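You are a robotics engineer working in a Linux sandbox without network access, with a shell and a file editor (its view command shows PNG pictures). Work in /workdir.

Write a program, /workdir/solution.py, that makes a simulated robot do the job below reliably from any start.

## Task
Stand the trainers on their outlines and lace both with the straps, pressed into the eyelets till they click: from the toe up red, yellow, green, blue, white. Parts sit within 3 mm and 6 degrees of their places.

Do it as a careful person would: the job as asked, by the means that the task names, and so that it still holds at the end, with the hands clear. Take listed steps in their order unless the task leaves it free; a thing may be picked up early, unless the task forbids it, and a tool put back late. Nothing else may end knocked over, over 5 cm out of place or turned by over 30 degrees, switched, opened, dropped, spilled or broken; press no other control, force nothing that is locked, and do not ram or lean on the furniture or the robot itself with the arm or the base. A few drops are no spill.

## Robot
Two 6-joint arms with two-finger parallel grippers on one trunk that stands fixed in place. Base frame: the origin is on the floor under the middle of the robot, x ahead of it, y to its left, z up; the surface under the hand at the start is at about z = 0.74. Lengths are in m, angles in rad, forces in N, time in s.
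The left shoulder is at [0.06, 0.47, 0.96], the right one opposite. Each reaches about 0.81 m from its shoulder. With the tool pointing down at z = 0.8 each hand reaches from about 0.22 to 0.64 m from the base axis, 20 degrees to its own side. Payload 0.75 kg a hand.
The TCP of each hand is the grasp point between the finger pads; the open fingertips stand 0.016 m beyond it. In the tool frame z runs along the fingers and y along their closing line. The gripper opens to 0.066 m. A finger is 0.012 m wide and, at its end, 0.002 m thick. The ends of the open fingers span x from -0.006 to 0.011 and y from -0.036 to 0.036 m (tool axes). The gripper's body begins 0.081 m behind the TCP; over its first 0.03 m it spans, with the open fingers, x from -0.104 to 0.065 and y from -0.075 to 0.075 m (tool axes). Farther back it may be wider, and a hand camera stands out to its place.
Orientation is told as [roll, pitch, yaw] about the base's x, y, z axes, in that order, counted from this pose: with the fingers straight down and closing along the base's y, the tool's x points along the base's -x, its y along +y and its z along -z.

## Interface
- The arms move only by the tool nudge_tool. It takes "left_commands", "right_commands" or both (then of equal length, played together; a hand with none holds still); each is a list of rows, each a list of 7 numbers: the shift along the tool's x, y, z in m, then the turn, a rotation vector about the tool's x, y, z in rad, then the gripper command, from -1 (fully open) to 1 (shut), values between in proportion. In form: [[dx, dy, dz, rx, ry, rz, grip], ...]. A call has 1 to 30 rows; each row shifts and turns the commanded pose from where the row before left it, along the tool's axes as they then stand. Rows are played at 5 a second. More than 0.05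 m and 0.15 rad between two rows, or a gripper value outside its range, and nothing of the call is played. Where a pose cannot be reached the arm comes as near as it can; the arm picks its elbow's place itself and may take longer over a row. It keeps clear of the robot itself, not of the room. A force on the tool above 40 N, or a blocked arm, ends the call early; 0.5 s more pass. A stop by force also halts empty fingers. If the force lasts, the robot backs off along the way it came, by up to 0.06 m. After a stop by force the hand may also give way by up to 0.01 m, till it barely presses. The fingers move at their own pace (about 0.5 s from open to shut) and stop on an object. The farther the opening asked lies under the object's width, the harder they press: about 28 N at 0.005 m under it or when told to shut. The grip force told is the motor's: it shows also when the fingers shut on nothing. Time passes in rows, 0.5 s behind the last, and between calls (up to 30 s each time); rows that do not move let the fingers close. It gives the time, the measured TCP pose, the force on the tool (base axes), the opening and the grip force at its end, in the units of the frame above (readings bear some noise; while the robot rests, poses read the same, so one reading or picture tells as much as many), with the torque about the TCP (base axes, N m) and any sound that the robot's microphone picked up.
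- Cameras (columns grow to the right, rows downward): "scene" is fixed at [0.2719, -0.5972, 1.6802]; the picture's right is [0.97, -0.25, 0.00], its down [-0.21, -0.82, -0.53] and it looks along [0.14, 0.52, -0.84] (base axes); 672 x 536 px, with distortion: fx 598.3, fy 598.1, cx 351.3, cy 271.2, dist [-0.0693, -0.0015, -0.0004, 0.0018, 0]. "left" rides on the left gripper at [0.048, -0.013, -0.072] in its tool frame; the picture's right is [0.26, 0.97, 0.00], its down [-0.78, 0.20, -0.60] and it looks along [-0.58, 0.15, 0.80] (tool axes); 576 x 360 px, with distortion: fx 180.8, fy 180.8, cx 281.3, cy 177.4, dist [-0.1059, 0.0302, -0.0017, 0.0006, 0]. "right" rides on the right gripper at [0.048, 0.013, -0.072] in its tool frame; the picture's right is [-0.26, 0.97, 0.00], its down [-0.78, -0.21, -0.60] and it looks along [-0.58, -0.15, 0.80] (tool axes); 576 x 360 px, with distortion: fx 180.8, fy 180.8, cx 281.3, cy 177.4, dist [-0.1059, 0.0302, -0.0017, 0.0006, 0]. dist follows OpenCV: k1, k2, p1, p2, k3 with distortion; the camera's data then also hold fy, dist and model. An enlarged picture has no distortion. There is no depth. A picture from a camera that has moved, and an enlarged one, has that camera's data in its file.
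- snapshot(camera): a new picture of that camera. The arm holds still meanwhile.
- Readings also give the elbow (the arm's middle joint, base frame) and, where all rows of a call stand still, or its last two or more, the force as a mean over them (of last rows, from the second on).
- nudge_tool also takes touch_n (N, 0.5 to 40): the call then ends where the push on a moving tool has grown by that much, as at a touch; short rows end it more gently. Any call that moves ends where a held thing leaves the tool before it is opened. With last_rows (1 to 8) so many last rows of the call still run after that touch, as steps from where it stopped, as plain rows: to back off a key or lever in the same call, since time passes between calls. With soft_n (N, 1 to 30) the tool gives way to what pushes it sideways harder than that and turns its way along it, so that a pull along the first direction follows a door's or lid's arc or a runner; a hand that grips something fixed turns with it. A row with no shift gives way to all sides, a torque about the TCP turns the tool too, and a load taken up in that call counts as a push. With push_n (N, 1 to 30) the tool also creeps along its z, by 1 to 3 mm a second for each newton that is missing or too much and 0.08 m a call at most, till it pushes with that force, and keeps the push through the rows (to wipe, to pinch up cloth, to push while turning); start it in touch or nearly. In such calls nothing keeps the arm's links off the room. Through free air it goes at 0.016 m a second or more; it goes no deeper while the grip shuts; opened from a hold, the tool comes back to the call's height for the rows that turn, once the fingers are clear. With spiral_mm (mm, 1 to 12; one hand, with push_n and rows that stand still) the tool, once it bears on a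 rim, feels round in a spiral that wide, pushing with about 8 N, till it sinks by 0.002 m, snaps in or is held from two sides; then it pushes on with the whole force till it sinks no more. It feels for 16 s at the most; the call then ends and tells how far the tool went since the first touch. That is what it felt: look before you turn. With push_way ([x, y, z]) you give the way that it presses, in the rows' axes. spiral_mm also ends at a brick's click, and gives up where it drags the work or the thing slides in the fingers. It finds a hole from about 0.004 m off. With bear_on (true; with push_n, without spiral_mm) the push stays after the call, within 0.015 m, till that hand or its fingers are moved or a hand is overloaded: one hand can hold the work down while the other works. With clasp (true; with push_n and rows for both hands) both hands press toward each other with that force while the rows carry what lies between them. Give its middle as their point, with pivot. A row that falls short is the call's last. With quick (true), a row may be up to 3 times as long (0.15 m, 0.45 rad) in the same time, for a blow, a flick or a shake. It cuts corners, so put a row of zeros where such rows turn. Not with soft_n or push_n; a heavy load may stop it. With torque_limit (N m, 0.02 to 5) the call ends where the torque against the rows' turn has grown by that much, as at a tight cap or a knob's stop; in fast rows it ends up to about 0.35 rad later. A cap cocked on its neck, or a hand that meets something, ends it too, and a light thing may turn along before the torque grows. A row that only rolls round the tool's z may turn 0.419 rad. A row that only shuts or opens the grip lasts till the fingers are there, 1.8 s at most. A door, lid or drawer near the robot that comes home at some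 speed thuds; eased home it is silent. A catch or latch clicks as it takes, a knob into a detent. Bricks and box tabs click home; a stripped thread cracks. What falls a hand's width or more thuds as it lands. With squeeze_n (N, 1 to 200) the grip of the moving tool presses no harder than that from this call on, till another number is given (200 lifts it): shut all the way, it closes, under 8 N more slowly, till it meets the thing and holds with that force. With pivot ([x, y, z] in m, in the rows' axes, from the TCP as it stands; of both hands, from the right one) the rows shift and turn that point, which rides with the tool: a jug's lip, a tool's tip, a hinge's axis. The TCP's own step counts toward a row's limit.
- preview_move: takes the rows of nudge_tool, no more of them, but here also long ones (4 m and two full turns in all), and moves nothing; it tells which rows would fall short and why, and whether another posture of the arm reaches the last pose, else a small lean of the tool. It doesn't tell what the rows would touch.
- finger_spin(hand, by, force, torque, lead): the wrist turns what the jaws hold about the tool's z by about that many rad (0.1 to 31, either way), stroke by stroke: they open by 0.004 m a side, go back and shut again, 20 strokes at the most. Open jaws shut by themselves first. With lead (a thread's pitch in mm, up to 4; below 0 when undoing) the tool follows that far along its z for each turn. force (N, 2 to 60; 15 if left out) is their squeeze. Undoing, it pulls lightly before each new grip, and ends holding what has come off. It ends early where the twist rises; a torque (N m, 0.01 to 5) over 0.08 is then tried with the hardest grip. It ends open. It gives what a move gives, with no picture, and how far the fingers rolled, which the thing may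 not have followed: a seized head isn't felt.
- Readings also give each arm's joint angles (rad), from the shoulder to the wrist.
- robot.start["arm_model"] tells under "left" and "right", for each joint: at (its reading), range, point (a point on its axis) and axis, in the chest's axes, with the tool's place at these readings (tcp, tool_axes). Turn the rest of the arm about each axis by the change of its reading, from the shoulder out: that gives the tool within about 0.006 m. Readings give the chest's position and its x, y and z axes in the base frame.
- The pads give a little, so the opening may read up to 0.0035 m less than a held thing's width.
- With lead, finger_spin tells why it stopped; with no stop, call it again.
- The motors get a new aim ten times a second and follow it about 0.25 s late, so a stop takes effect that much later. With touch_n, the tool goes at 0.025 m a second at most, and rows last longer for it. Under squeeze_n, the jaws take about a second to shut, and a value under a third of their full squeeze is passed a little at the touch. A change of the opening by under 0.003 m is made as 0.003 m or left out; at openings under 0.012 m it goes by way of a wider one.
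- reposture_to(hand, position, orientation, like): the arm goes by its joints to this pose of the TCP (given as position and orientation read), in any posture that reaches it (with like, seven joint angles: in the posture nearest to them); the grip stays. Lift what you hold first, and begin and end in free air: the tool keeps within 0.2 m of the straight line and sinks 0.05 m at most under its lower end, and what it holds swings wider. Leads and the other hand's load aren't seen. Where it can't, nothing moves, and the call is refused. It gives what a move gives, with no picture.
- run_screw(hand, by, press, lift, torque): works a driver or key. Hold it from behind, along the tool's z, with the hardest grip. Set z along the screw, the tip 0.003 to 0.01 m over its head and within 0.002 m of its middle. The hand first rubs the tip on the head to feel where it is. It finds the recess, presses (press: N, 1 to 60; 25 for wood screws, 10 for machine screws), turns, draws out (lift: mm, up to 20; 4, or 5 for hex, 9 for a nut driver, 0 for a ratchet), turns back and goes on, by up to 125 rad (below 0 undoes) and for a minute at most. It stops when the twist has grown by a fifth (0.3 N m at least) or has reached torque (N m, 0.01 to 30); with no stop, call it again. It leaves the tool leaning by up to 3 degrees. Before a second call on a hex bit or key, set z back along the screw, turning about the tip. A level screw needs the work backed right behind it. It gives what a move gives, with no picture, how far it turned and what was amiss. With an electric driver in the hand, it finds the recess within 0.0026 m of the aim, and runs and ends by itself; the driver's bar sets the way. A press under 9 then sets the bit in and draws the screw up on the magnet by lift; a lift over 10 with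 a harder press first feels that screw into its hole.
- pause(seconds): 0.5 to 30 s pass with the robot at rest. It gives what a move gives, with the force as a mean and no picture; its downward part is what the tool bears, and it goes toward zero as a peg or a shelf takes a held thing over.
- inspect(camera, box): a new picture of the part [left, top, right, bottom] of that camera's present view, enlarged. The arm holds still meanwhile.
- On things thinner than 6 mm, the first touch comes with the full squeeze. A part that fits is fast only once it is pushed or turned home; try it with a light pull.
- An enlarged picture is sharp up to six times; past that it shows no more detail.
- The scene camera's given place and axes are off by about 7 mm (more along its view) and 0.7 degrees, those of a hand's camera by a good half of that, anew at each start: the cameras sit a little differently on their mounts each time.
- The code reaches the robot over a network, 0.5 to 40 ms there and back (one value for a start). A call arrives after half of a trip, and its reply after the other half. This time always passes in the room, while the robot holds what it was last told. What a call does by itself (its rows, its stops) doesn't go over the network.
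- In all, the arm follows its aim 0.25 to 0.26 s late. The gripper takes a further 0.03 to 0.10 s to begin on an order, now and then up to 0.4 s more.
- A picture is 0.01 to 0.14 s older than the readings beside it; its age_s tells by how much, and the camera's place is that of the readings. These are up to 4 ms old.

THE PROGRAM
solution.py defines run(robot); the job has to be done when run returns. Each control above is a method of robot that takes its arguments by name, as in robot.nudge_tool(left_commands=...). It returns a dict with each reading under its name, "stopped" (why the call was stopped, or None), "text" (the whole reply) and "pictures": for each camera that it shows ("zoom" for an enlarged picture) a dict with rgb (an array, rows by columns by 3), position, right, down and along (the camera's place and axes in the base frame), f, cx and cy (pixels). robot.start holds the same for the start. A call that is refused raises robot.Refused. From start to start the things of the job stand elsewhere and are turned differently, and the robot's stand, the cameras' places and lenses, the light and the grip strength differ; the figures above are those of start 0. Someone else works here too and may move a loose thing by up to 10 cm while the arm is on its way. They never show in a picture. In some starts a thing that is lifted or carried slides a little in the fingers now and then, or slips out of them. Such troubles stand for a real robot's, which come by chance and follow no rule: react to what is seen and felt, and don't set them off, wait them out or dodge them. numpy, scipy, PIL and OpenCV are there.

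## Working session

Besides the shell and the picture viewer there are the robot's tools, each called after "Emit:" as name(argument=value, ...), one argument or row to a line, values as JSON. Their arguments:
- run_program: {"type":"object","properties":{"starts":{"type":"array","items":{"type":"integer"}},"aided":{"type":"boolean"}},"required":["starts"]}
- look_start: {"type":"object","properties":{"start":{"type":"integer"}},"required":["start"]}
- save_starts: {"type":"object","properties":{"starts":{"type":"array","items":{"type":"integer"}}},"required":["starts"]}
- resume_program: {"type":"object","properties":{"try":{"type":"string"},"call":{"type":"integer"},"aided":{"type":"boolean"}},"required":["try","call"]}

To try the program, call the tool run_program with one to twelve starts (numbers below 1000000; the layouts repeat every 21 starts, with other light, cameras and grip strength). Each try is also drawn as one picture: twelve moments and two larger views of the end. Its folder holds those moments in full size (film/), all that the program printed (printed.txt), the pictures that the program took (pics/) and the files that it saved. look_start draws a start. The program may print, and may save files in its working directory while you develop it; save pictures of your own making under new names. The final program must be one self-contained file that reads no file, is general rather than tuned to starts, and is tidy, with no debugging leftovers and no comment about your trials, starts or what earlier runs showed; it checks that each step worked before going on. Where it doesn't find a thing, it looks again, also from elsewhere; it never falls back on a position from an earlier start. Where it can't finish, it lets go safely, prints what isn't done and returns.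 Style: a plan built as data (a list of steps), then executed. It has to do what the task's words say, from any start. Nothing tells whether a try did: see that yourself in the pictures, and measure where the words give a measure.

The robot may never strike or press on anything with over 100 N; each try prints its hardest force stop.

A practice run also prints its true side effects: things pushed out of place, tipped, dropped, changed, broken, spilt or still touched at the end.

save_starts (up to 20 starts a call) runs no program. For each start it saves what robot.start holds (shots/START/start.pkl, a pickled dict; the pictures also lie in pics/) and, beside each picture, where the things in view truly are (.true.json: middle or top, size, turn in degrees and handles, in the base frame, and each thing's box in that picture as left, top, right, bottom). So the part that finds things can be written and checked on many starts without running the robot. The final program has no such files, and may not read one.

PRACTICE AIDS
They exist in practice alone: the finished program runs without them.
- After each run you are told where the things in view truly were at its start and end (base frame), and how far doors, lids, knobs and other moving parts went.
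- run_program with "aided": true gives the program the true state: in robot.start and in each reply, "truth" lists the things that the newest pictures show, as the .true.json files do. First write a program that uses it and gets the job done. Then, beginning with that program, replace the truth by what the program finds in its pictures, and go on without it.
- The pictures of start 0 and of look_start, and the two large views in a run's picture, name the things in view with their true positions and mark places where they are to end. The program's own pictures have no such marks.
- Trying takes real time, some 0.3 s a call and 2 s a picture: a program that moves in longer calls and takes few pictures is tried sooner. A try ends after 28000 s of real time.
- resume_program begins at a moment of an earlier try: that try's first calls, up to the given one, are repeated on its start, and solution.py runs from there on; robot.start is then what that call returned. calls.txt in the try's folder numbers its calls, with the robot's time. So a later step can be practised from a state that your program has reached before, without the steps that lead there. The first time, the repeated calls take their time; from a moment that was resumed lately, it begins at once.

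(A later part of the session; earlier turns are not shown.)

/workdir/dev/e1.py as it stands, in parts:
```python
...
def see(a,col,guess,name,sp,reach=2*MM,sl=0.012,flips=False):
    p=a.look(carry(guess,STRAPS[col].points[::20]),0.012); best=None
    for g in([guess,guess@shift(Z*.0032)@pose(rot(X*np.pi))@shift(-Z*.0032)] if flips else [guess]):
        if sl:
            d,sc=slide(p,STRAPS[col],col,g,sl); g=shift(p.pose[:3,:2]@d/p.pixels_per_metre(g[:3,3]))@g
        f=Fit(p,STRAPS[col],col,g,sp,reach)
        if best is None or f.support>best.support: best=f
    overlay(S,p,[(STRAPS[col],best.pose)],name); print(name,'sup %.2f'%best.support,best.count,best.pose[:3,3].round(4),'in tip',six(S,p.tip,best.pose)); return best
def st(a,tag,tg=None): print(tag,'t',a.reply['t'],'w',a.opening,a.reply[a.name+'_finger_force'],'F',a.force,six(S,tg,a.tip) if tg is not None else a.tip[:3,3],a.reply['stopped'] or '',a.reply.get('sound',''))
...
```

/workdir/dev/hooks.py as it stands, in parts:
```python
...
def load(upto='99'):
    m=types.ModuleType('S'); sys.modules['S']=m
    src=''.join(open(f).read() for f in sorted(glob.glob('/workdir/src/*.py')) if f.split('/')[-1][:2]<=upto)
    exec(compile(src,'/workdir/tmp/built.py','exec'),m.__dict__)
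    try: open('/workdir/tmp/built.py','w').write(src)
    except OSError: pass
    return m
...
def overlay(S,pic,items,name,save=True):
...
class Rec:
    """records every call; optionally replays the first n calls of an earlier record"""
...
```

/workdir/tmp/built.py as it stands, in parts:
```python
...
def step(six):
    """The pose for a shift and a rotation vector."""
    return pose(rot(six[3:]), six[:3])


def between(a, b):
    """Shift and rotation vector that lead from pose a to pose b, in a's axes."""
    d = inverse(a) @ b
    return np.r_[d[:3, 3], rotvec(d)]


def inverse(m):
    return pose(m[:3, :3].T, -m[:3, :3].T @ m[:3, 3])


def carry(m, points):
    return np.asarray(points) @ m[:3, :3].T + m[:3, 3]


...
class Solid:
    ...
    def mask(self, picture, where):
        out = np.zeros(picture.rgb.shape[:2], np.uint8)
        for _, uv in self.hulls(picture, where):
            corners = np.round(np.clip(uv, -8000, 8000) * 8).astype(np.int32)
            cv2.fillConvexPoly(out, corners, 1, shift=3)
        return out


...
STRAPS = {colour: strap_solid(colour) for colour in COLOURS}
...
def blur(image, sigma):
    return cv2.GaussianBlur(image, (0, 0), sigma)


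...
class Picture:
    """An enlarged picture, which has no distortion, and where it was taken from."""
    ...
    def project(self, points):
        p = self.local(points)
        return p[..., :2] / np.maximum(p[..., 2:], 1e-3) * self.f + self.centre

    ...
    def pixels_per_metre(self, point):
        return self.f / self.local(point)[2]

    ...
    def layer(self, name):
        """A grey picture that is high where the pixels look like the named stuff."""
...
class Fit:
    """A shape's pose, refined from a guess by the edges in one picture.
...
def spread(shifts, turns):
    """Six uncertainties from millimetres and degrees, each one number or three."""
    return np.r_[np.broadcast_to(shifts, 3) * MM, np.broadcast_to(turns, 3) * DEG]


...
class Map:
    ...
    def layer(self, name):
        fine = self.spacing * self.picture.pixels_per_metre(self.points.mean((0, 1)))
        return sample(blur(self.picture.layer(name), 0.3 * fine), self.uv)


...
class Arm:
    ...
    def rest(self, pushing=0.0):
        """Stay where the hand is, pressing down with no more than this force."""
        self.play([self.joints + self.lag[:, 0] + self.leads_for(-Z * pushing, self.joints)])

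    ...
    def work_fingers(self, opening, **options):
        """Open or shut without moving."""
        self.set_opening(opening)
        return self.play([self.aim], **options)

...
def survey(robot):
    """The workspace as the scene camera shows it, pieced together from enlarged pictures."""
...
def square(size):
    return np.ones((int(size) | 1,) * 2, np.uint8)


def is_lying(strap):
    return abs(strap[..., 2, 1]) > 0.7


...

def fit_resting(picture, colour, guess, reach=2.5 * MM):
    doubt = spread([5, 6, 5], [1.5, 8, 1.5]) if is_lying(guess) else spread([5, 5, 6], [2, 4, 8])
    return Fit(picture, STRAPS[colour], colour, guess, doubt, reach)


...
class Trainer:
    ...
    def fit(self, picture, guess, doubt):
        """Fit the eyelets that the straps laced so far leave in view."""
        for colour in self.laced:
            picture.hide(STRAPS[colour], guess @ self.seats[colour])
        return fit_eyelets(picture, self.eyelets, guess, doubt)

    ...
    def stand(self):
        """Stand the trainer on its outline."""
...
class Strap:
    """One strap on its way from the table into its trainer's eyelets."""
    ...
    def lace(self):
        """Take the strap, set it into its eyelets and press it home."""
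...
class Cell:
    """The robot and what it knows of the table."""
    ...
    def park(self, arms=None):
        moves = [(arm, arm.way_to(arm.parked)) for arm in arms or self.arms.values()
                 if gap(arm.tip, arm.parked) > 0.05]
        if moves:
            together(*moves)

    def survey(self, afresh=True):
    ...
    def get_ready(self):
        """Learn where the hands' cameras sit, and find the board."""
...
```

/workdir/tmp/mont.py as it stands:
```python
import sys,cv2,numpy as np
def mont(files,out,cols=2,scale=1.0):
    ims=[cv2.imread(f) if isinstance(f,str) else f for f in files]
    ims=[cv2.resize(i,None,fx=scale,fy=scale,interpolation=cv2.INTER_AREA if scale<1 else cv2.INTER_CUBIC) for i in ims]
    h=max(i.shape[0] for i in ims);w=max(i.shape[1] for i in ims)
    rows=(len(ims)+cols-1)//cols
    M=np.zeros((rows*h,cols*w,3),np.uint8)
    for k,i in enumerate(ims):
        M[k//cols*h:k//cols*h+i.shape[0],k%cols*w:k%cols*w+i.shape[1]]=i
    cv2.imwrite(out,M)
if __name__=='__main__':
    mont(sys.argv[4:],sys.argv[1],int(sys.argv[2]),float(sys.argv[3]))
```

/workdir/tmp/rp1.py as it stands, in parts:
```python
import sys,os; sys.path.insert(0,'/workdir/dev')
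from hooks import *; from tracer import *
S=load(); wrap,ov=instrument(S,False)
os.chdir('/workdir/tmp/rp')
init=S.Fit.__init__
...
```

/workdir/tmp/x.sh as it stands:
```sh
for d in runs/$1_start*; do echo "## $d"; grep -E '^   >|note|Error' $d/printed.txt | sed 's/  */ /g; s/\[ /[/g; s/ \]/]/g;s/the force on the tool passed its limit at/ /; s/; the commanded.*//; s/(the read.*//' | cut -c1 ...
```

Emit:
run_program(
  starts=[18,39],
  aided=true,
)

```text
start 18: the program ran to its end; ended at 215 s after 230 calls; force stops 27, the hardest at 63 N; side effects: none; picture: runs/034_start18/film.png
truly, at the start (base frame, m): washed left trainer middle [0.568, -0.237, 0.801], turned 92.0 degrees; washed right trainer middle [0.594, 0.177, 0.801], turned 96.0 degrees; red lace strap middle [0.279, -0.251, 0.744], turned -65.0 degrees; yellow lace strap middle [0.696, -0.338, 0.744], turned 18.0 degrees; green lace strap middle [0.377, -0.248, 0.744], turned -79.0 degrees; blue lace strap middle [0.445, -0.361, 0.758], turned -108.0 degrees; white lace strap middle [0.295, -0.332, 0.744], turned 142.0 degrees; red lace strap middle [0.731, 0.298, 0.744], turned -63.0 degrees; yellow lace strap middle [0.47, 0.304, 0.758], turned 76.0 degrees; green lace strap middle [0.615, 0.422, 0.744], turned -57.0 degrees; blue lace strap middle [0.301, 0.287, 0.744], turned -145.0 degrees; white lace strap middle [0.274, 0.208, 0.744], turned -27.0 degrees; tongue of the washed left trainer middle [0.57, -0.239, 0.828], turned to -0.0 degrees (shut 0.0, open 50.0); tongue of the washed right trainer middle [0.596, 0.178, 0.828], turned to -0.0 degrees (shut 0.0, open 50.0); blue foam bottle middle [0.53, 0.415, 0.793], turned -90.0 degrees; pleated air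 filter middle [0.435, -0.53, 0.75], turned -90.0 degrees
truly, at the end (base frame, m): washed left trainer middle [0.561, -0.097, 0.813], turned 90.0 degrees; washed right trainer middle [0.594, 0.177, 0.801], turned 96.0 degrees; red lace strap middle [0.279, -0.251, 0.744], turned -65.0 degrees; yellow lace strap middle [0.696, -0.338, 0.744], turned 18.0 degrees; green lace strap middle [0.377, -0.248, 0.744], turned -79.0 degrees; blue lace strap middle [0.429, -0.361, 0.752], turned -96.0 degrees; white lace strap middle [0.295, -0.332, 0.744], turned 142.0 degrees; red lace strap middle [0.731, 0.298, 0.744], turned -63.0 degrees; yellow lace strap middle [0.47, 0.304, 0.758], turned 76.0 degrees; green lace strap middle [0.615, 0.422, 0.744], turned -57.0 degrees; blue lace strap middle [0.301, 0.287, 0.744], turned -145.0 degrees; white lace strap middle [0.274, 0.208, 0.744], turned -27.0 degrees; tongue of the washed left trainer middle [0.563, -0.099, 0.84], turned to -0.0 degrees (shut 0.0, open 50.0); tongue of the washed right trainer middle [0.596, 0.178, 0.828], turned to -0.0 degrees (shut 0.0, open 50.0)
truly, parts that move: tongue of the washed left trainer turns from 0 (shut) to 50 (open) degrees: -0 at the start, -0 to -0 on the way, -0 at the end; tongue of the washed right trainer turns from 0 (shut) to 50 (open) degrees: -0 at the start, -0 to -0 on the way, -0 at the end

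start 39: the program ran to its end; ended at 170 s after 159 calls; force stops 1, the hardest at 40 N; side effects: none; picture: runs/034_start39/film.png
truly, at the start (base frame, m): washed left trainer middle [0.568, -0.238, 0.801], turned 92.0 degrees; washed right trainer middle [0.594, 0.177, 0.801], turned 96.0 degrees; red lace strap middle [0.279, -0.251, 0.744], turned -65.0 degrees; yellow lace strap middle [0.696, -0.338, 0.744], turned 18.0 degrees; green lace strap middle [0.377, -0.248, 0.744], turned -79.0 degrees; blue lace strap middle [0.445, -0.361, 0.758], turned -108.0 degrees; white lace strap middle [0.295, -0.332, 0.744], turned 142.0 degrees; red lace strap middle [0.731, 0.298, 0.744], turned -63.0 degrees; yellow lace strap middle [0.47, 0.304, 0.758], turned 76.0 degrees; green lace strap middle [0.616, 0.422, 0.744], turned -57.0 degrees; blue lace strap middle [0.301, 0.287, 0.744], turned -145.0 degrees; white lace strap middle [0.274, 0.208, 0.744], turned -27.0 degrees; tongue of the washed left trainer middle [0.57, -0.24, 0.828], turned to -0.0 degrees (shut 0.0, open 50.0); tongue of the washed right trainer middle [0.596, 0.178, 0.828], turned to -0.0 degrees (shut 0.0, open 50.0); blue foam bottle middle [0.53, 0.415, 0.793], turned -90.0 degrees; pleated air filter middle [0.435, -0.53, 0.75], turned -90.0 degrees
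truly, at the end (base frame, m): washed left trainer middle [0.56, -0.097, 0.813], turned 90.0 degrees; washed right trainer middle [0.594, 0.177, 0.801], turned 96.0 degrees; red lace strap middle [0.279, -0.251, 0.744], turned -65.0 degrees; yellow lace strap middle [0.696, -0.338, 0.744], turned 18.0 degrees; green lace strap middle [0.377, -0.248, 0.744], turned -79.0 degrees; blue lace strap middle [0.429, -0.361, 0.752], turned -96.0 degrees; white lace strap middle [0.295, -0.332, 0.744], turned 142.0 degrees; red lace strap middle [0.731, 0.298, 0.744], turned -63.0 degrees; yellow lace strap middle [0.47, 0.304, 0.758], turned 76.0 degrees; green lace strap middle [0.616, 0.422, 0.744], turned -57.0 degrees; blue lace strap middle [0.301, 0.287, 0.744], turned -145.0 degrees; white lace strap middle [0.274, 0.208, 0.744], turned -27.0 degrees; pleated air filter middle [0.435, -0.53, 0.75], turned -90.0 degrees; filter grille middle [0.518, -0.53, 0.747], turned -90.0 degrees; cartridge cap middle [0.6, -0.457, 0.753], turned -90.0 degrees; shoe nozzle middle [0.613, -0.534, 0.774], turned -110.0 degrees
truly, parts that move: tongue of the washed left trainer turns from 0 (shut) to 50 (open) degrees: -0 at the start, -0 to -0 on the way, -0 at the end; tongue of the washed right trainer turns from 0 (shut) to 50 (open) degrees: -0 at the start, -0 to -0 on the way, -0 at the end
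```

```bash
cd /workdir && bash tmp/x.sh 034 | grep -v "note" | cut -c1-170
```

```text
## runs/034_start18
 > pinched up[-0.02 0.04 1.] ([0.445, -0.361, 0.758], -108.0, 0) tip [0.4504 -0.3551 0.7565] w 0.0079 F [-1.6 -0.9 4.8]
 > 46 47 63 47 61 48 58 ([0.444, -0.361, 0.758], -107.0, 7) tip [0.4491 -0.3561 0.7596] w 0.009 F [3.6 0. -1.4]
 > pinched up[-0.14 0.09 0.99] ([0.444, -0.361, 0.759], -107.0, 7) tip [0.4481 -0.3584 0.7577] w 0.0079 F [-9.5 -5.3 3.]
 > 48 48 58 59 47 54 46 ([0.443, -0.361, 0.759], -107.0, 12) tip [0.4483 -0.3587 0.7597] w 0.0094 F [1.4 0.6 0.6]
 > pinched up[-0.21 0.1 0.97] ([0.443, -0.361, 0.76], -107.0, 12) tip [0.4475 -0.3567 0.7612] w 0.0079 F [-8.8 -5.6 5.1]
 > 53 45 52 48 52 47 55 ([0.443, -0.361, 0.76], -107.0, 17) tip [0.4489 -0.3572 0.7603] w 0.0094 F [1.3 0.8 -0.6]
 > pinched up[-0.29 0.1 0.95] ([0.443, -0.361, 0.76], -107.0, 17) tip [0.4474 -0.3561 0.7625] w 0.0079 F [-8.8 -5.1 4.5]
 > 56 46 46 46 56 ([0.439, -0.361, 0.763], -103.0, 34) tip [0.442 -0.3543 0.7671] w 0.0086 F [3.9 -2. -1.5]
 > pinched up[-0.62 0.06 0.78] ([0.432, -0.361, 0.758], -104.0, 39) tip [0.4375 -0.3577 0.7576] w 0.0079 F [-10.5 -7. 10.7]
 > 48 ([0.421, -0.361, 0.754], -90.0, 88) tip [0.4267 -0.3576 0.7493] w 0.0119 F [1.3 -1.2 2.4]
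## runs/034_start39
 > pinched up[-0.02 0.04 1.] ([0.445, -0.361, 0.758], -108.0, 0) tip [0.4488 -0.356 0.7562] w 0.0078 F [4.7 2.7 7.6]
 > 8:25 15:31 14:4 14:26 20:36 20:27 26:34 ([0.442, -0.361, 0.76], -107.0, 16) tip [0.445 -0.3572 0.7617] w 0.0081 F [33.7 -4.3 -0.6]
 > pinched up[-0.27 0.08 0.96] ([0.442, -0.361, 0.76], -107.0, 16) tip [0.4456 -0.3584 0.7607] w 0.0081 F [-8.9 -6.3 4.3]
 > 8:14 16:26 22:19 ([0.433, -0.36, 0.761], -95.0, 41) tip [0.4392 -0.3504 0.7584] w 0.0098 F [13.9 -2.1 13.4]
 > pinched up[-0.66 0.02 0.75] ([0.436, -0.361, 0.763], -104.0, 39) tip [0.4421 -0.3577 0.7626] w 0.0081 F [-11.2 -3.4 8.4]
 > 8:16 16:22 ([0.429, -0.36, 0.76], -94.0, 68) tip [0.4345 -0.3607 0.7575] w 0.0109 F [15.4 -7.3 13.8]
 > end ([0.429, -0.361, 0.752], -96.0, 71) tip [0.4231 -0.3783 0.9152] w 0.0213 F [-15.1 -3. -2.8]
```

```bash
cd /workdir; ls runs/034_start39/o* | tail -8; tail -12 runs/034_start39/printed.txt | grep . | cut -c1-200; grep -v '^$' runs/034_start39/printed.txt | tail -8 | cut -c1-200; python3 tmp/mont.py tmp/a.png 3 0.75 $(ls runs/034_start39/o* | tail -3)
```

```text
runs/034_start39/o034_116s_blue_track78.jpg
runs/034_start39/o035_136s_blue_seek94.jpg
runs/034_start39/o036_140s_blue_track86.jpg
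runs/034_start39/o037_141s_blue_track88.jpg
runs/034_start39/o038_142s_blue_track87.jpg
runs/034_start39/o039_157s_blue_seek38.jpg
runs/034_start39/o040_scene.jpg
runs/034_start39/o041_170s_blue_seek63.jpg
141s track True sup 0.88/133 [-11.1   0.9  -8. ] [-42.2  42.2 -82.9]
142s track True sup 0.87/130 [-2.2  1.1 -2.6] [-42.   42.1 -82.5]
   > pinched up[-0.66  0.02  0.75] ([0.436, -0.361, 0.763], -104.0, 39) tip [ 0.4421 -0.3577  0.7626] w 0.0081 F [-11.2  -3.4   8.4]
   > 8:16 16:22 ([0.429, -0.36, 0.76], -94.0, 68) tip [ 0.4345 -0.3607  0.7575] w 0.0109 F [15.4 -7.3 13.8]
157s seek_near False sup 0.38/83 
162s scene_hints blue strap of the left trainer [[(0.423), (-0.366)], [(0.438), (-0.564)], [(0.426), (-0.517)], [(0.402), (-0.552)]]
170s seek_near True sup 0.63/92 [ 0.436 -0.357  0.747] yaw81 up[-0.89  0.09  0.44]
   > end ([0.429, -0.361, 0.752], -96.0, 71) tip [ 0.4231 -0.3783  0.9152] w 0.0213 F [-15.1  -3.   -2.8]
```

View /workdir/tmp/a.png

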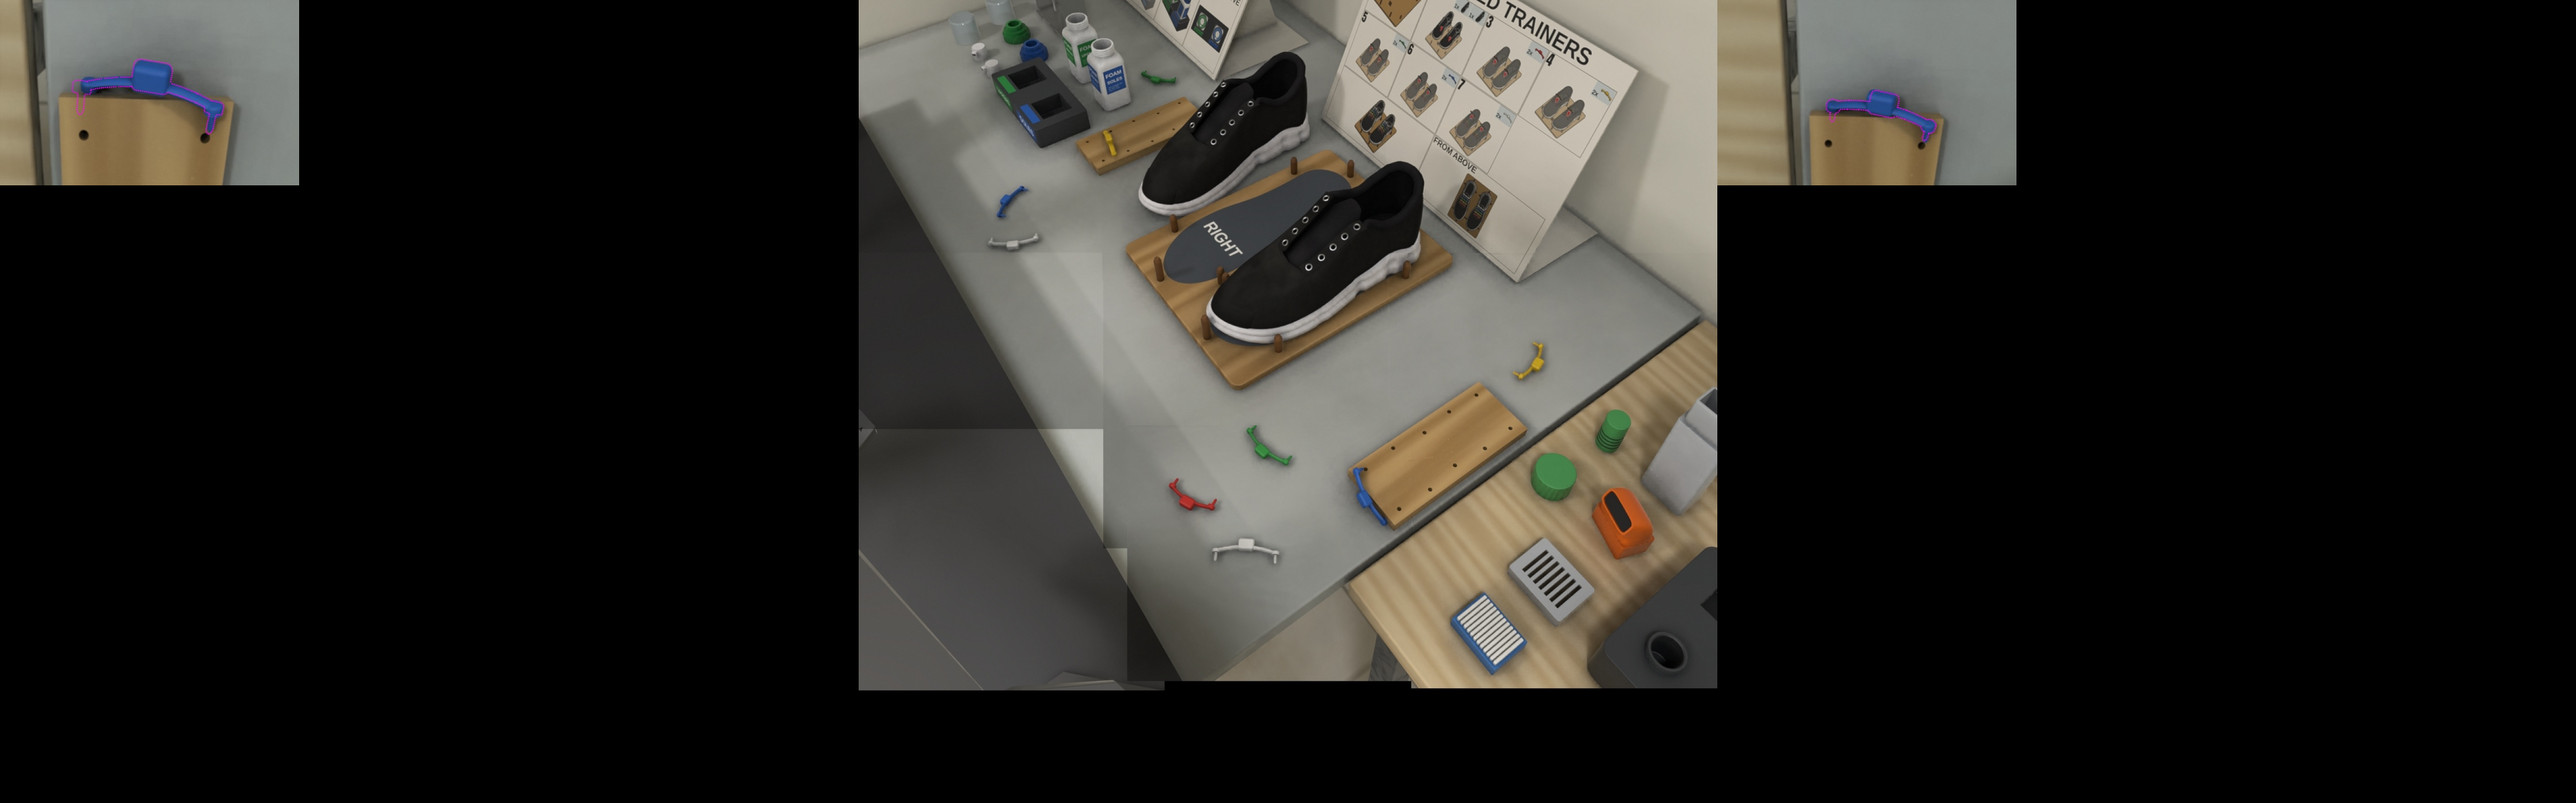

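```bash
cd /workdir && cat tmp/rp1.py; cat dev/ed.py; cp -r src tmp/src021; cat > tmp/grab.py <<'E'
import sys,os; sys.path.insert(0,'/workdir/dev'); os.makedirs('/workdir/tmp/rp',exist_ok=True); os.chdir('/workdir/tmp/rp')
from hooks import *
S=load(); run=sys.argv[1]
S.Picture.__getstate__=lambda p:dict(p.__dict__,layers={})
class R: Refused=KeyError
out=[]; init=S.Fit.__init__; ctx={}
def finit(f,picture,shape,stuff,guess,spread,reach,*a,**k):
    h=picture.hidden.copy(); init(f,picture,shape,stuff,guess,spread,reach,*a,**k)
    if stuff in S.COLOURS and picture.joints is not None and 's' in ctx:
        s=ctx['s']; out.append(dict(fn=sys._getframe(1).f_code.co_name if sys._getframe(1).f_code.co_name!='fit_resting' else sys._getframe(2).f_code.co_name,over=sys._getframe(2).f_code.co_name,name=s.name,n=ctx['n'],colour=stuff,rgb=cv2.imencode('.png',picture.rgb)[1],f=picture.f,centre=picture.centre,cam=picture.pose,hidden=cv2.imencode('.png',h)[1],guess=guess,spread=spread,reach=reach,pose=f.pose,support=f.support,tip=s.arm.tip,w=s.arm.opening,t=s.arm.reply['t']))
S.Fit.__init__=finit
take=S.Strap.take
def tk(s,g): ctx['n']=ctx.get('n',0)+1; return take(s,g)
S.Strap.take=tk
c=S.Cell(Rec(R(),run,10**6))
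def ck(): c.robot.pause(seconds=.5)
try:
    c.get_ready(); ck()
    for t in c.trainers.values(): t.stand(); c.park(); ck()
    c.survey(); ck()
    for colour in S.COLOURS:
        for t in c.trainers.values():
            c.park([a for a in c.arms.values() if a is not t.arm]); ctx['s']=s=S.Strap(t,colour); ctx.setdefault('n',0)
            try: s.lace()
            except S.Failed as e:
                for a in c.arms.values():
                    if a.opening<.02: a.rest(); a.work_fingers(.03)
            ck()
except Exception as e: print('ended',repr(e))
print(run,len(out)); pickle.dump(out,open(f'/workdir/tmp/fits_{run}.pkl','wb'))
E
(for r in 24 25 38; do python3 tmp/grab.py 021_start$r; done) & (for r in 21 33 34; do timeout 150 python3 tmp/grab.py 021_start$r; done); wait; ls -la tmp/fits_*
```

```text
import sys,os; sys.path.insert(0,'/workdir/dev')
from hooks import *; from tracer import *
S=load(); wrap,ov=instrument(S,False)
os.chdir('/workdir/tmp/rp')
init=S.Fit.__init__
def fi(f,p,sh,st,*a,**k):
    init(f,p,sh,st,*a,**k); print('   ',st,round(f.support,2),f.count,end=';')
S.Fit.__init__=fi
class R: pass
c=S.Cell(Rec(R(),sys.argv[1],10**6))
try: c.get_ready(); c.trainers['left'].stand()
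except AssertionError as e: print('diverged',e)
def sub(p,*pairs):
    p='/workdir/'+p; s=open(p).read()
    for a,b in pairs:
        assert s.count(a)==1,(p,a,s.count(a)); s=s.replace(a,b)
    open(p,'w').write(s)
def cut(p,a,b,new):
    p='/workdir/'+p; s=open(p).read(); i=s.index(a); j=s.index(b,i) if b else len(s); open(p,'w').write(s[:i]+new+s[j:])
021_start24 169
021_start21 223
021_start25 287
021_start38 216
-rw-r--r-- 1 agent agent 49694834 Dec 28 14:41 tmp/fits_021_start21.pkl
-rw-r--r-- 1 agent agent 45103737 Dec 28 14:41 tmp/fits_021_start24.pkl
-rw-r--r-- 1 agent agent 76536863 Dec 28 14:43 tmp/fits_021_start25.pkl
-rw-r--r-- 1 agent agent 63386367 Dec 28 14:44 tmp/fits_021_start38.pkl
```

```bash
cd /workdir && sed -i "s|^def tk(s,g): ctx|def tk(s,g):\n    assert len(out)<170\n    ctx|" tmp/grab.py && sed -i "s|^    ctx\['n'\]=ctx.get('n',0)+1; return|    ctx['n']=ctx.get('n',0)+1; return|" tmp/grab.py && (timeout 280 python3 tmp/grab.py 021_start34 & timeout 280 python3 tmp/grab.py 021_start33; wait)
cat > tmp/evalfit.py <<'E'
import sys,os; sys.path.insert(0,'/workdir/dev')
from hooks import *
S=load()
def pic(e):
    p=S.Picture(dict(rgb=cv2.imdecode(e['rgb'],1),f=e['f'],cx=e['centre'][0],cy=e['centre'][1]),e['cam']); p.hidden=cv2.imdecode(e['hidden'],0); return p
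def pairs():
    for f in sorted(glob.glob('/workdir/tmp/fits_021*.pkl')):
        E=pickle.load(open(f,'rb'))
        for n in sorted({e['n'] for e in E}):
            a=[e for e in E if e['n']==n and e['fn']=='check_hold' and e['over']=='take' and e['reach']<.003]
            b=[e for e in E if e['n']==n and e['fn']=='check_hold' and e['over']=='measure' and e['reach']<.003]
            if a and len(b)>=3: yield f[-6:-4],a[0],b[:3]
def evaluate(fit,verbose=False):
    rows={}
    for run,a,bs in pairs():
        fa=fit(pic(a),a['colour'],a['pose'],a['spread']); ha=S.inverse(a['tip'])@fa.pose
        for b in bs[1:]:
            fb=fit(pic(b),b['colour'],b['tip']@ha,S.spread([1,2,2],[8,3,3])); d=S.between(ha,S.inverse(b['tip'])@fb.pose)
            pins=S.carry(S.step(d),[[.027,0,-.0085],[-.027,0,-.0085]])-[[.027,0,-.0085],[-.027,0,-.0085]]
            rows.setdefault(a['colour'],[]).append(np.r_[d[:3]*1e3,np.degrees(d[3:]),np.linalg.norm(pins[:,:2],axis=1).max()*1e3,fa.support,fb.support])
        if verbose: print(run,a['colour'],rows[a['colour']][-1].round(2))
    for c,r in rows.items():
        r=np.array(r); print(f'{c:7s}',len(r),'med',np.median(r[:,:6],0).round(1),'mad',(1.5*np.median(abs(r[:,:6]-np.median(r[:,:6],0)),0)).round(1),'pin med/p90',np.percentile(r[:,6],[50,90]).round(2),'sup',r[:,7].mean().round(2),r[:,8].mean().round(2),r[:,8].min().round(2))
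if __name__=='__main__':
    std=lambda p,c,g,d:S.Fit(p,S.STRAPS[c],c,g,d,.002)
    print('current'); evaluate(std)
    def lin(p,c,g,d,sig):
        r,gr,b=cv2.split(S.blur(p.rgb.astype(np.float32),0.7)); tot=(r+gr+b+60)/2
        if c!='white': p.layers[c]=p.layer(c)*tot/(S.blur(tot,sig) if sig else 200)
        return std(p,c,g,d)
    for sig in (0,6):
        print('linear',sig); evaluate(lambda *a:lin(*a,sig))
E
python3 tmp/evalfit.py
```

```text
ended AssertionError()
021_start33 173
ended AssertionError()
021_start34 177
current
red     24 med [-0.   0.7  0.1 -1.7  0.1 -0.2] mad [0.1 0.5 0.2 1.9 0.6 1.9] pin med/p90 [1.07 2.06] sup 0.97 0.77 0.65
yellow  34 med [-0.   0.7  0.1 -3.9  0.2 -1.2] mad [0.2 0.8 0.5 2.7 0.6 1.9] pin med/p90 [1.41 3.15] sup 0.97 0.71 0.47
green   28 med [-0.   0.3  0.  -1.3  0.2 -0.8] mad [0.1 0.4 0.2 1.9 0.6 1.7] pin med/p90 [0.73 1.66] sup 0.96 0.82 0.66
blue    18 med [-0.   0.4  0.   0.3  0.1 -0.7] mad [0.2 0.3 0.2 0.9 0.4 1.6] pin med/p90 [1.19 1.84] sup 0.98 0.86 0.77
white   16 med [-0.1  0.  -0.  -1.  -0.1  0.2] mad [0.2 0.2 0.2 2.8 0.4 1.2] pin med/p90 [0.83 1.99] sup 0.7 0.68 0.2
linear 0
red     24 med [-0.1  0.4  0.2 -1.2 -0.2  0.3] mad [0.1 0.2 0.1 0.6 0.3 1. ] pin med/p90 [0.82 1.49] sup 0.97 0.93 0.85
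yellow  34 med [-0.   0.3  0.1 -1.5  0.1 -0.5] mad [0.1 0.2 0.1 0.6 0.3 1. ] pin med/p90 [0.63 2.32] sup 0.96 0.92 0.79
green   28 med [-0.   0.3  0.1 -1.4  0.1 -0.5] mad [0.1 0.2 0.1 0.6 0.3 0.8] pin med/p90 [0.42 0.95] sup 0.96 0.94 0.84
blue    18 med [-0.   0.2  0.1 -0.  -0.2  0.2] mad [0.1 0.2 0.1 0.5 0.3 0.9] pin med/p90 [0.48 0.77] sup 0.98 0.97 0.93
white   16 med [-0.1  0.  -0.  -1.  -0.1  0.2] mad [0.2 0.2 0.2 2.8 0.4 1.2] pin med/p90 [0.83 1.99] sup 0.7 0.68 0.2
linear 6
red     24 med [-0.1  0.6  0.2 -2.1 -0.2  0.5] mad [0.1 0.2 0.1 0.7 0.4 1.2] pin med/p90 [0.85 1.69] sup 0.96 0.89 0.8
yellow  34 med [-0.   0.3  0.1 -3.   0.  -0.3] mad [0.1 0.2 0.1 1.  0.3 1.2] pin med/p90 [0.84 2.65] sup 0.96 0.85 0.59
green   28 med [ 0.   0.3  0.1 -2.1  0.1 -0.5] mad [0.1 0.2 0.1 0.8 0.4 0.8] pin med/p90 [0.5 1.4] sup 0.96 0.89 0.73
blue    18 med [-0.   0.2  0.1 -0.6 -0.1  0.2] mad [0.1 0.  0.2 0.8 0.5 1.2] pin med/p90 [0.52 1.16] sup 0.98 0.94 0.8
white   16 med [-0.1  0.  -0.  -1.  -0.1  0.2] mad [0.2 0.2 0.2 2.8 0.4 1.2] pin med/p90 [0.83 1.99] sup 0.7 0.68 0.2
```

```bash
cd /workdir && cat > tmp/ev2.py <<'E'
from evalfit import *
def lin(p,c):
    r,gr,b=cv2.split(S.blur(p.rgb.astype(np.float32),0.7)); tot=(r+gr+b+60)/2
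    if c!='white': p.layers[c]=p.layer(c)*tot/200
    return p
res={}
for f in sorted(glob.glob('/workdir/tmp/fits_021*.pkl')):
    for e in pickle.load(open(f,'rb')):
        if e['fn']=='track' and e['support']>.45 and e['colour']!='white':
            a=S.Fit(lin(pic(e),e['colour']),S.STRAPS[e['colour']],e['colour'],e['guess'],e['spread'],e['reach'])
            res.setdefault((e['colour'],bool(S.is_lying(e['pose']))),[]).append([e['support'],a.support,S.gap(a.pose,e['pose'])*1e3])
for k,v in sorted(res.items()): v=np.array(v); print(k,len(v),v.mean(0).round(2),v.min(0).round(2),v.max(0).round(2))
ims=[]
for run,a,bs in pairs():
    if a['colour']=='white':
        for e in (a,bs[2]):
            p=pic(e); im=overlay(S,p,[(S.STRAPS['white'],e['pose'])],'',False); cv2.putText(im,f"{run} {e['support']:.2f}",(5,20),0,.7,(0,255,255),2); ims.append(cv2.resize(im,None,fx=.75,fy=.75))
ims=ims[:16]
cv2.imwrite('/workdir/tmp/a.jpg',np.vstack([np.hstack(ims[i:i+4]) for i in range(0,len(ims)//4*4,4)]))
E
cd tmp && python3 ev2.py
```

```text
('blue', False) 13 [0.83 0.78 0.29] [0.68 0.66 0.03] [0.97 0.97 0.45]
('blue', True) 45 [0.96 0.97 0.29] [0.9  0.92 0.07] [0.98 0.98 1.04]
('green', False) 21 [0.84 0.77 0.31] [0.79 0.61 0.06] [0.95 0.95 1.06]
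('green', True) 43 [0.94 0.97 0.22] [0.85 0.93 0.07] [0.99 0.99 1.17]
('red', False) 13 [0.86 0.8  0.21] [0.81 0.65 0.04] [0.97 0.97 0.54]
('red', True) 66 [0.95 0.96 0.32] [0.87 0.85 0.07] [0.99 0.99 1.  ]
('yellow', False) 7 [0.82 0.6  0.77] [0.79 0.46 0.06] [0.83 0.66 3.32]
('yellow', True) 91 [0.94 0.96 0.13] [0.79 0.76 0.01] [0.99 0.99 0.86]
```

View /workdir/tmp/a.jpg

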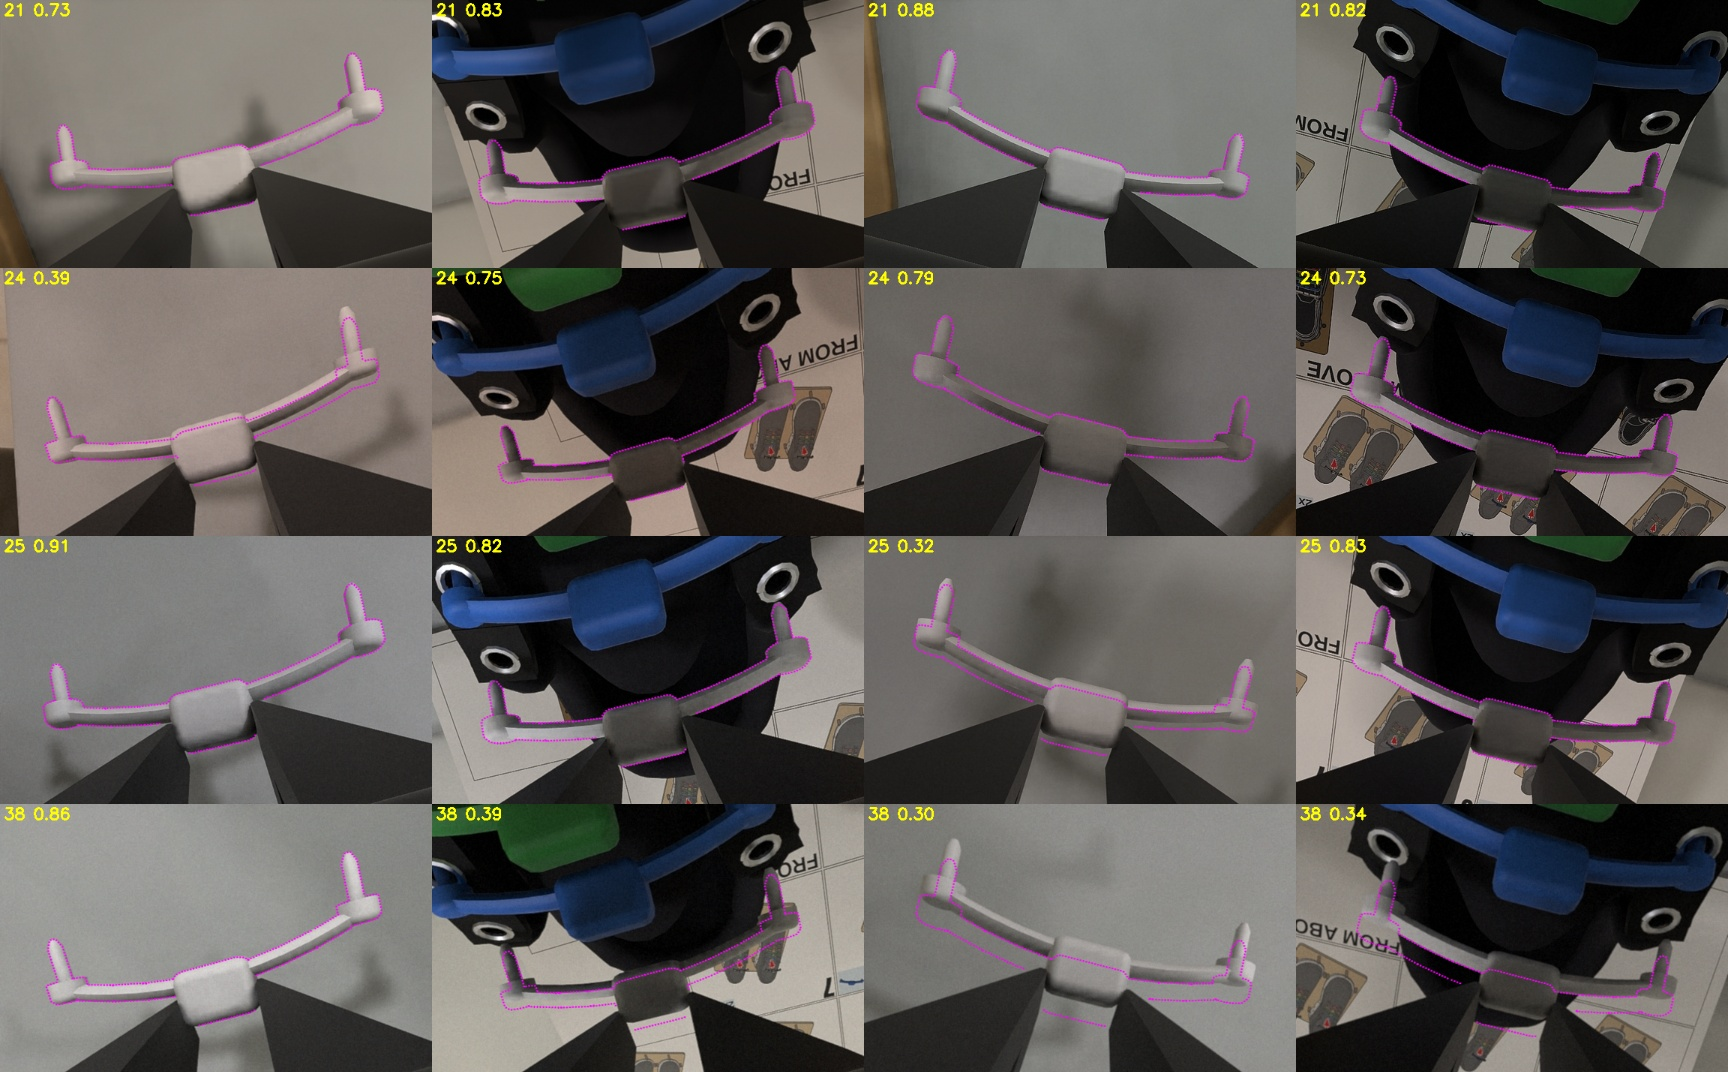

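```bash
cd /workdir && cat > tmp/ev3.py <<'E'
from evalfit import *
ims=[]
for f in sorted(glob.glob('/workdir/tmp/fits_021*.pkl')):
    E=[e for e in pickle.load(open(f,'rb')) if e['colour']=='white' and e['fn'] in('<genexpr>','seek_near','track') and e['support']>.45]
    best={}
    for e in E:
        k=(e['t'],e['f'])
        if k not in best or e['support']>best[k]['support']: best[k]=e
    for e in best.values():
        p=pic(e); L=p.layer('white'); sol=S.STRAPS['white']; sc=p.pixels_per_metre(e['pose'][:3,3])
        m=sol.mask(p,e['pose']); ring=cv2.dilate(m,S.square(.008*sc))-cv2.dilate(m,S.square(.002*sc)); ok=p.hidden==0
        ins=np.median(L[(m>0)&ok]); o=L[(ring>0)&ok]
        print(f[-6:-4],e['fn'],round(e['t']),e['pose'][:3,3].round(3),'sup %.2f'%e['support'],'in/out %.2f %.2f'%(ins/np.median(o),ins/np.percentile(o,90)),'outspread %.2f'%((np.percentile(o,90)-np.percentile(o,10))/np.median(o)))
        if e['fn']!='track':
            im=overlay(S,p,[(sol,e['pose'])],'',False); c=p.project(e['pose'][:3,3]); im=cv2.getRectSubPix(im,(200,160),tuple(map(float,c))); cv2.putText(im,f"{f[-6:-4]} {e['t']:.0f} {e['support']:.2f}",(2,12),0,.45,(0,255,255),1); ims.append(im)
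while len(ims)%6: ims.append(0*ims[0])
cv2.imwrite('/workdir/tmp/a.jpg',np.vstack([np.hstack(ims[i:i+6]) for i in range(0,len(ims),6)]))
E
cd tmp && python3 ev3.py | awk '$2!="track" || NR%4==0'
```

```text
21 <genexpr> 738 [ 0.363 -0.345  0.744] sup 0.91 in/out 1.38 1.24 outspread 0.23
21 track 743 [ 0.362 -0.345  0.743] sup 0.89 in/out 1.31 1.15 outspread 0.39
21 <genexpr> 813 [0.384 0.141 0.744] sup 0.96 in/out 1.51 1.32 outspread 0.64
21 track 822 [0.383 0.142 0.744] sup 0.89 in/out 1.40 0.97 outspread 0.76
21 <genexpr> 833 [0.337 0.09  0.741] sup 0.62 in/out 1.26 1.10 outspread 0.74
21 seek_near 833 [0.338 0.092 0.743] sup 0.90 in/out 1.31 1.17 outspread 0.61
21 track 841 [0.338 0.094 0.743] sup 0.88 in/out 1.24 1.13 outspread 0.57
24 <genexpr> 499 [ 0.355 -0.346  0.745] sup 0.94 in/out 1.44 1.26 outspread 0.26
24 track 504 [ 0.354 -0.347  0.744] sup 0.90 in/out 1.36 1.18 outspread 0.62
24 <genexpr> 539 [0.626 0.382 0.745] sup 0.92 in/out 1.55 1.33 outspread 0.57
24 track 545 [0.626 0.383 0.746] sup 0.91 in/out 1.33 1.13 outspread 0.38
24 <genexpr> 556 [0.635 0.39  0.746] sup 0.91 in/out 1.55 1.36 outspread 0.54
24 track 562 [0.635 0.39  0.747] sup 0.64 in/out 1.14 0.81 outspread 0.70
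24 track 594 [0.426 0.157 0.744] sup 0.89 in/out 1.41 0.90 outspread 0.86
25 <genexpr> 755 [ 0.476 -0.398  0.757] sup 0.70 in/out 2.91 1.39 outspread 1.41
25 <genexpr> 770 [ 0.504 -0.396  0.753] sup 0.54 in/out 1.96 1.44 outspread 0.84
25 <genexpr> 770 [ 0.412 -0.323  0.744] sup 0.69 in/out 1.38 1.18 outspread 0.55
25 seek_near 770 [ 0.412 -0.323  0.746] sup 0.83 in/out 1.38 1.21 outspread 0.46
25 <genexpr> 785 [ 0.411 -0.323  0.745] sup 0.91 in/out 1.44 1.23 outspread 0.43
25 <genexpr> 806 [ 0.411 -0.323  0.745] sup 0.91 in/out 1.44 1.23 outspread 0.43
25 track 814 [ 0.411 -0.327  0.746] sup 0.86 in/out 1.32 0.67 outspread 1.82
25 <genexpr> 823 [ 0.41  -0.326  0.745] sup 0.91 in/out 1.44 1.23 outspread 0.41
25 track 831 [ 0.408 -0.329  0.746] sup 0.56 in/out 0.92 0.40 outspread 2.16
25 <genexpr> 899 [0.633 0.391 0.744] sup 0.94 in/out 1.49 1.18 outspread 0.47
25 track 940 [0.28  0.237 0.744] sup 0.93 in/out 1.42 1.26 outspread 0.55
38 <genexpr> 621 [ 0.291 -0.278  0.744] sup 0.87 in/out 1.43 1.27 outspread 0.27
38 track 624 [ 0.29  -0.278  0.743] sup 0.92 in/out 1.43 1.24 outspread 0.58
38 <genexpr> 662 [0.717 0.294 0.738] sup 0.69 in/out 1.49 1.35 outspread 0.54
38 track 666 [0.714 0.298 0.743] sup 0.47 in/out 1.31 0.99 outspread 0.56
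38 <genexpr> 672 [0.71  0.296 0.746] sup 0.95 in/out 1.49 1.35 outspread 0.54
38 track 681 [0.71  0.297 0.745] sup 0.96 in/out 1.51 1.01 outspread 0.69
38 track 715 [0.371 0.212 0.744] sup 0.86 in/out 1.32 1.04 outspread 0.73
```

View /workdir/tmp/a.jpg

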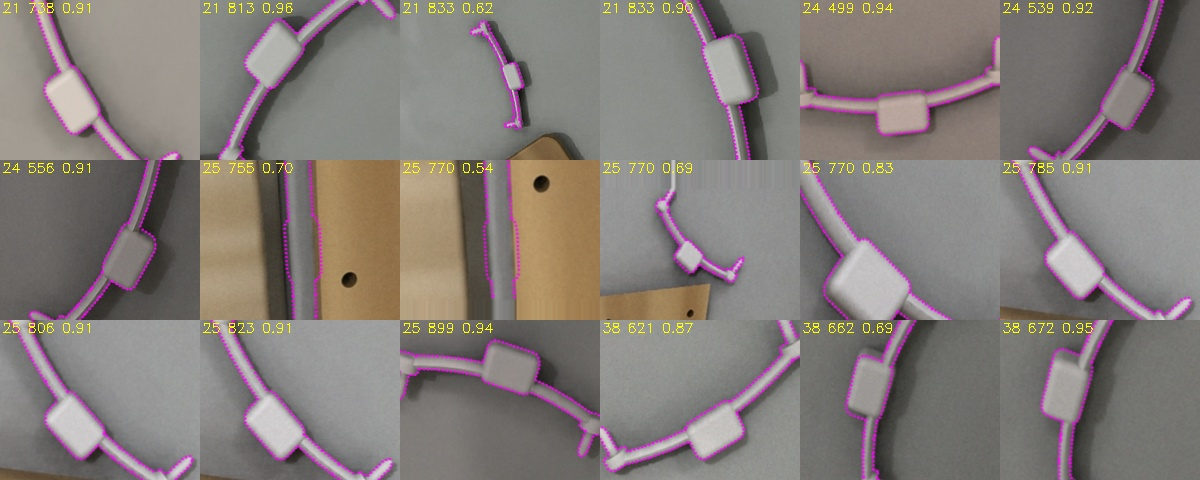

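```bash
cd /workdir && cat > tmp/ev4.py <<'E'
from evalfit import *
import json
for n in range(20):
    th=json.load(open(f'/workdir/shots/{n}/pics/000_scene.true.json'))['things']
    s=[t for t in th if 'strap' in t['name']]
    print(n,len(s),[(t['name'].split()[0],t['centre'][:2]) for t in s if -0.17<t['centre'][1]-(.05 if n==7 else 0)<0.11],end='; ')
print()
ims=[]
for f in sorted(glob.glob('/workdir/tmp/fits_021*.pkl')):
    c=[]
    for e in pickle.load(open(f,'rb')):
        if e['fn']=='<genexpr>' and e['support']>.7:
            r,g,b=cv2.split(np.log(S.blur(cv2.imdecode(e['rgb'],1).astype(np.float32),1.5)+10)); w=(r-b>.4)&(r-b<1.2)&(abs(g-(r+b)/2-.06)<.1)
            c.append((w.mean()*(w.mean()<.6),e['t'],e,w,np.median(r-b),np.percentile((r-b)[w],[5,50,95]) if w.any() else 0,np.percentile((g-(r+b)/2)[w],[5,50,95]) if w.any() else 0))
    print(f[-6:-4],'median r-b',np.percentile([x[4] for x in c],[0,25,50]).round(2))
    c=sorted({x[1]:x for x in c}.values(),key=lambda x:-x[0])
    for x in c[:2]:
        print('  ',x[5],x[6]); im=cv2.imdecode(x[2]['rgb'],1)[...,::-1].copy(); cs,_=cv2.findContours(x[3].astype(np.uint8),1,1); cv2.drawContours(im,cs,-1,(255,0,255),2); ims.append(cv2.resize(im,None,fx=.55,fy=.55))
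cv2.imwrite('/workdir/tmp/a.jpg',np.vstack([np.hstack(ims[i:i+4]) for i in range(0,12,4)]))
E
cd tmp && python3 ev4.py
```

```text
0 9 [('blue', [0.339, -0.15])]; 1 10 [('white', [0.355, -0.094])]; 2 10 [('white', [0.33, -0.103]), ('white', [0.274, 0.024])]; 3 10 []; 4 10 [('yellow', [0.282, -0.165])]; 5 9 []; 6 10 [('red', [0.258, -0.124]), ('white', [0.346, -0.167])]; 7 10 [('red', [0.353, -0.072]), ('blue', [0.339, 0.117])]; 8 9 [('yellow', [0.351, 0.099])]; 9 8 [('white', [0.323, -0.008])]; 10 10 [('red', [0.28, -0.135]), ('blue', [0.351, 0.027])]; 11 10 [('red', [0.345, -0.16])]; 12 10 [('green', [0.322, -0.022])]; 13 10 []; 14 9 [('blue', [0.332, 0.034])]; 15 10 [('blue', [0.319, 0.008])]; 16 8 [('red', [0.302, 0.028])]; 17 10 [('red', [0.337, -0.104])]; 18 10 []; 19 10 []; 
21 median r-b [0.01 0.02 0.03]
   [0.4179 0.6439 0.72  ] [0.0505 0.0775 0.0897]
   [0.5145 0.5767 0.6493] [0.0783 0.0936 0.1068]
24 median r-b [0.04 0.06 0.15]
   [0.4455 0.6861 0.7615] [0.0183 0.0459 0.0617]
   [0.4368 0.5869 0.7694] [0.0205 0.0379 0.0644]
25 median r-b [-0.    0.    0.05]
   [0.5618 0.6105 0.6808] [0.0616 0.0715 0.0852]
   [0.5157 0.5896 0.6399] [0.0711 0.0822 0.0903]
33 median r-b [0.06 0.07 0.08]
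   [0.5464 0.6124 0.6693] [0.0652 0.0814 0.097 ]
   [0.5541 0.6129 0.6757] [0.0687 0.082  0.1002]
34 median r-b [-0.04  0.03  0.04]
   [0.4972 0.5876 0.6623] [0.0551 0.0744 0.0819]
   [0.4016 0.4153 0.4448] [0.0445 0.0523 0.0607]
38 median r-b [0.02 0.03 0.04]
   [0.5095 0.5811 0.6486] [0.0607 0.0813 0.0937]
   [0.5381 0.5844 0.654 ] [0.0685 0.0816 0.0996]
```

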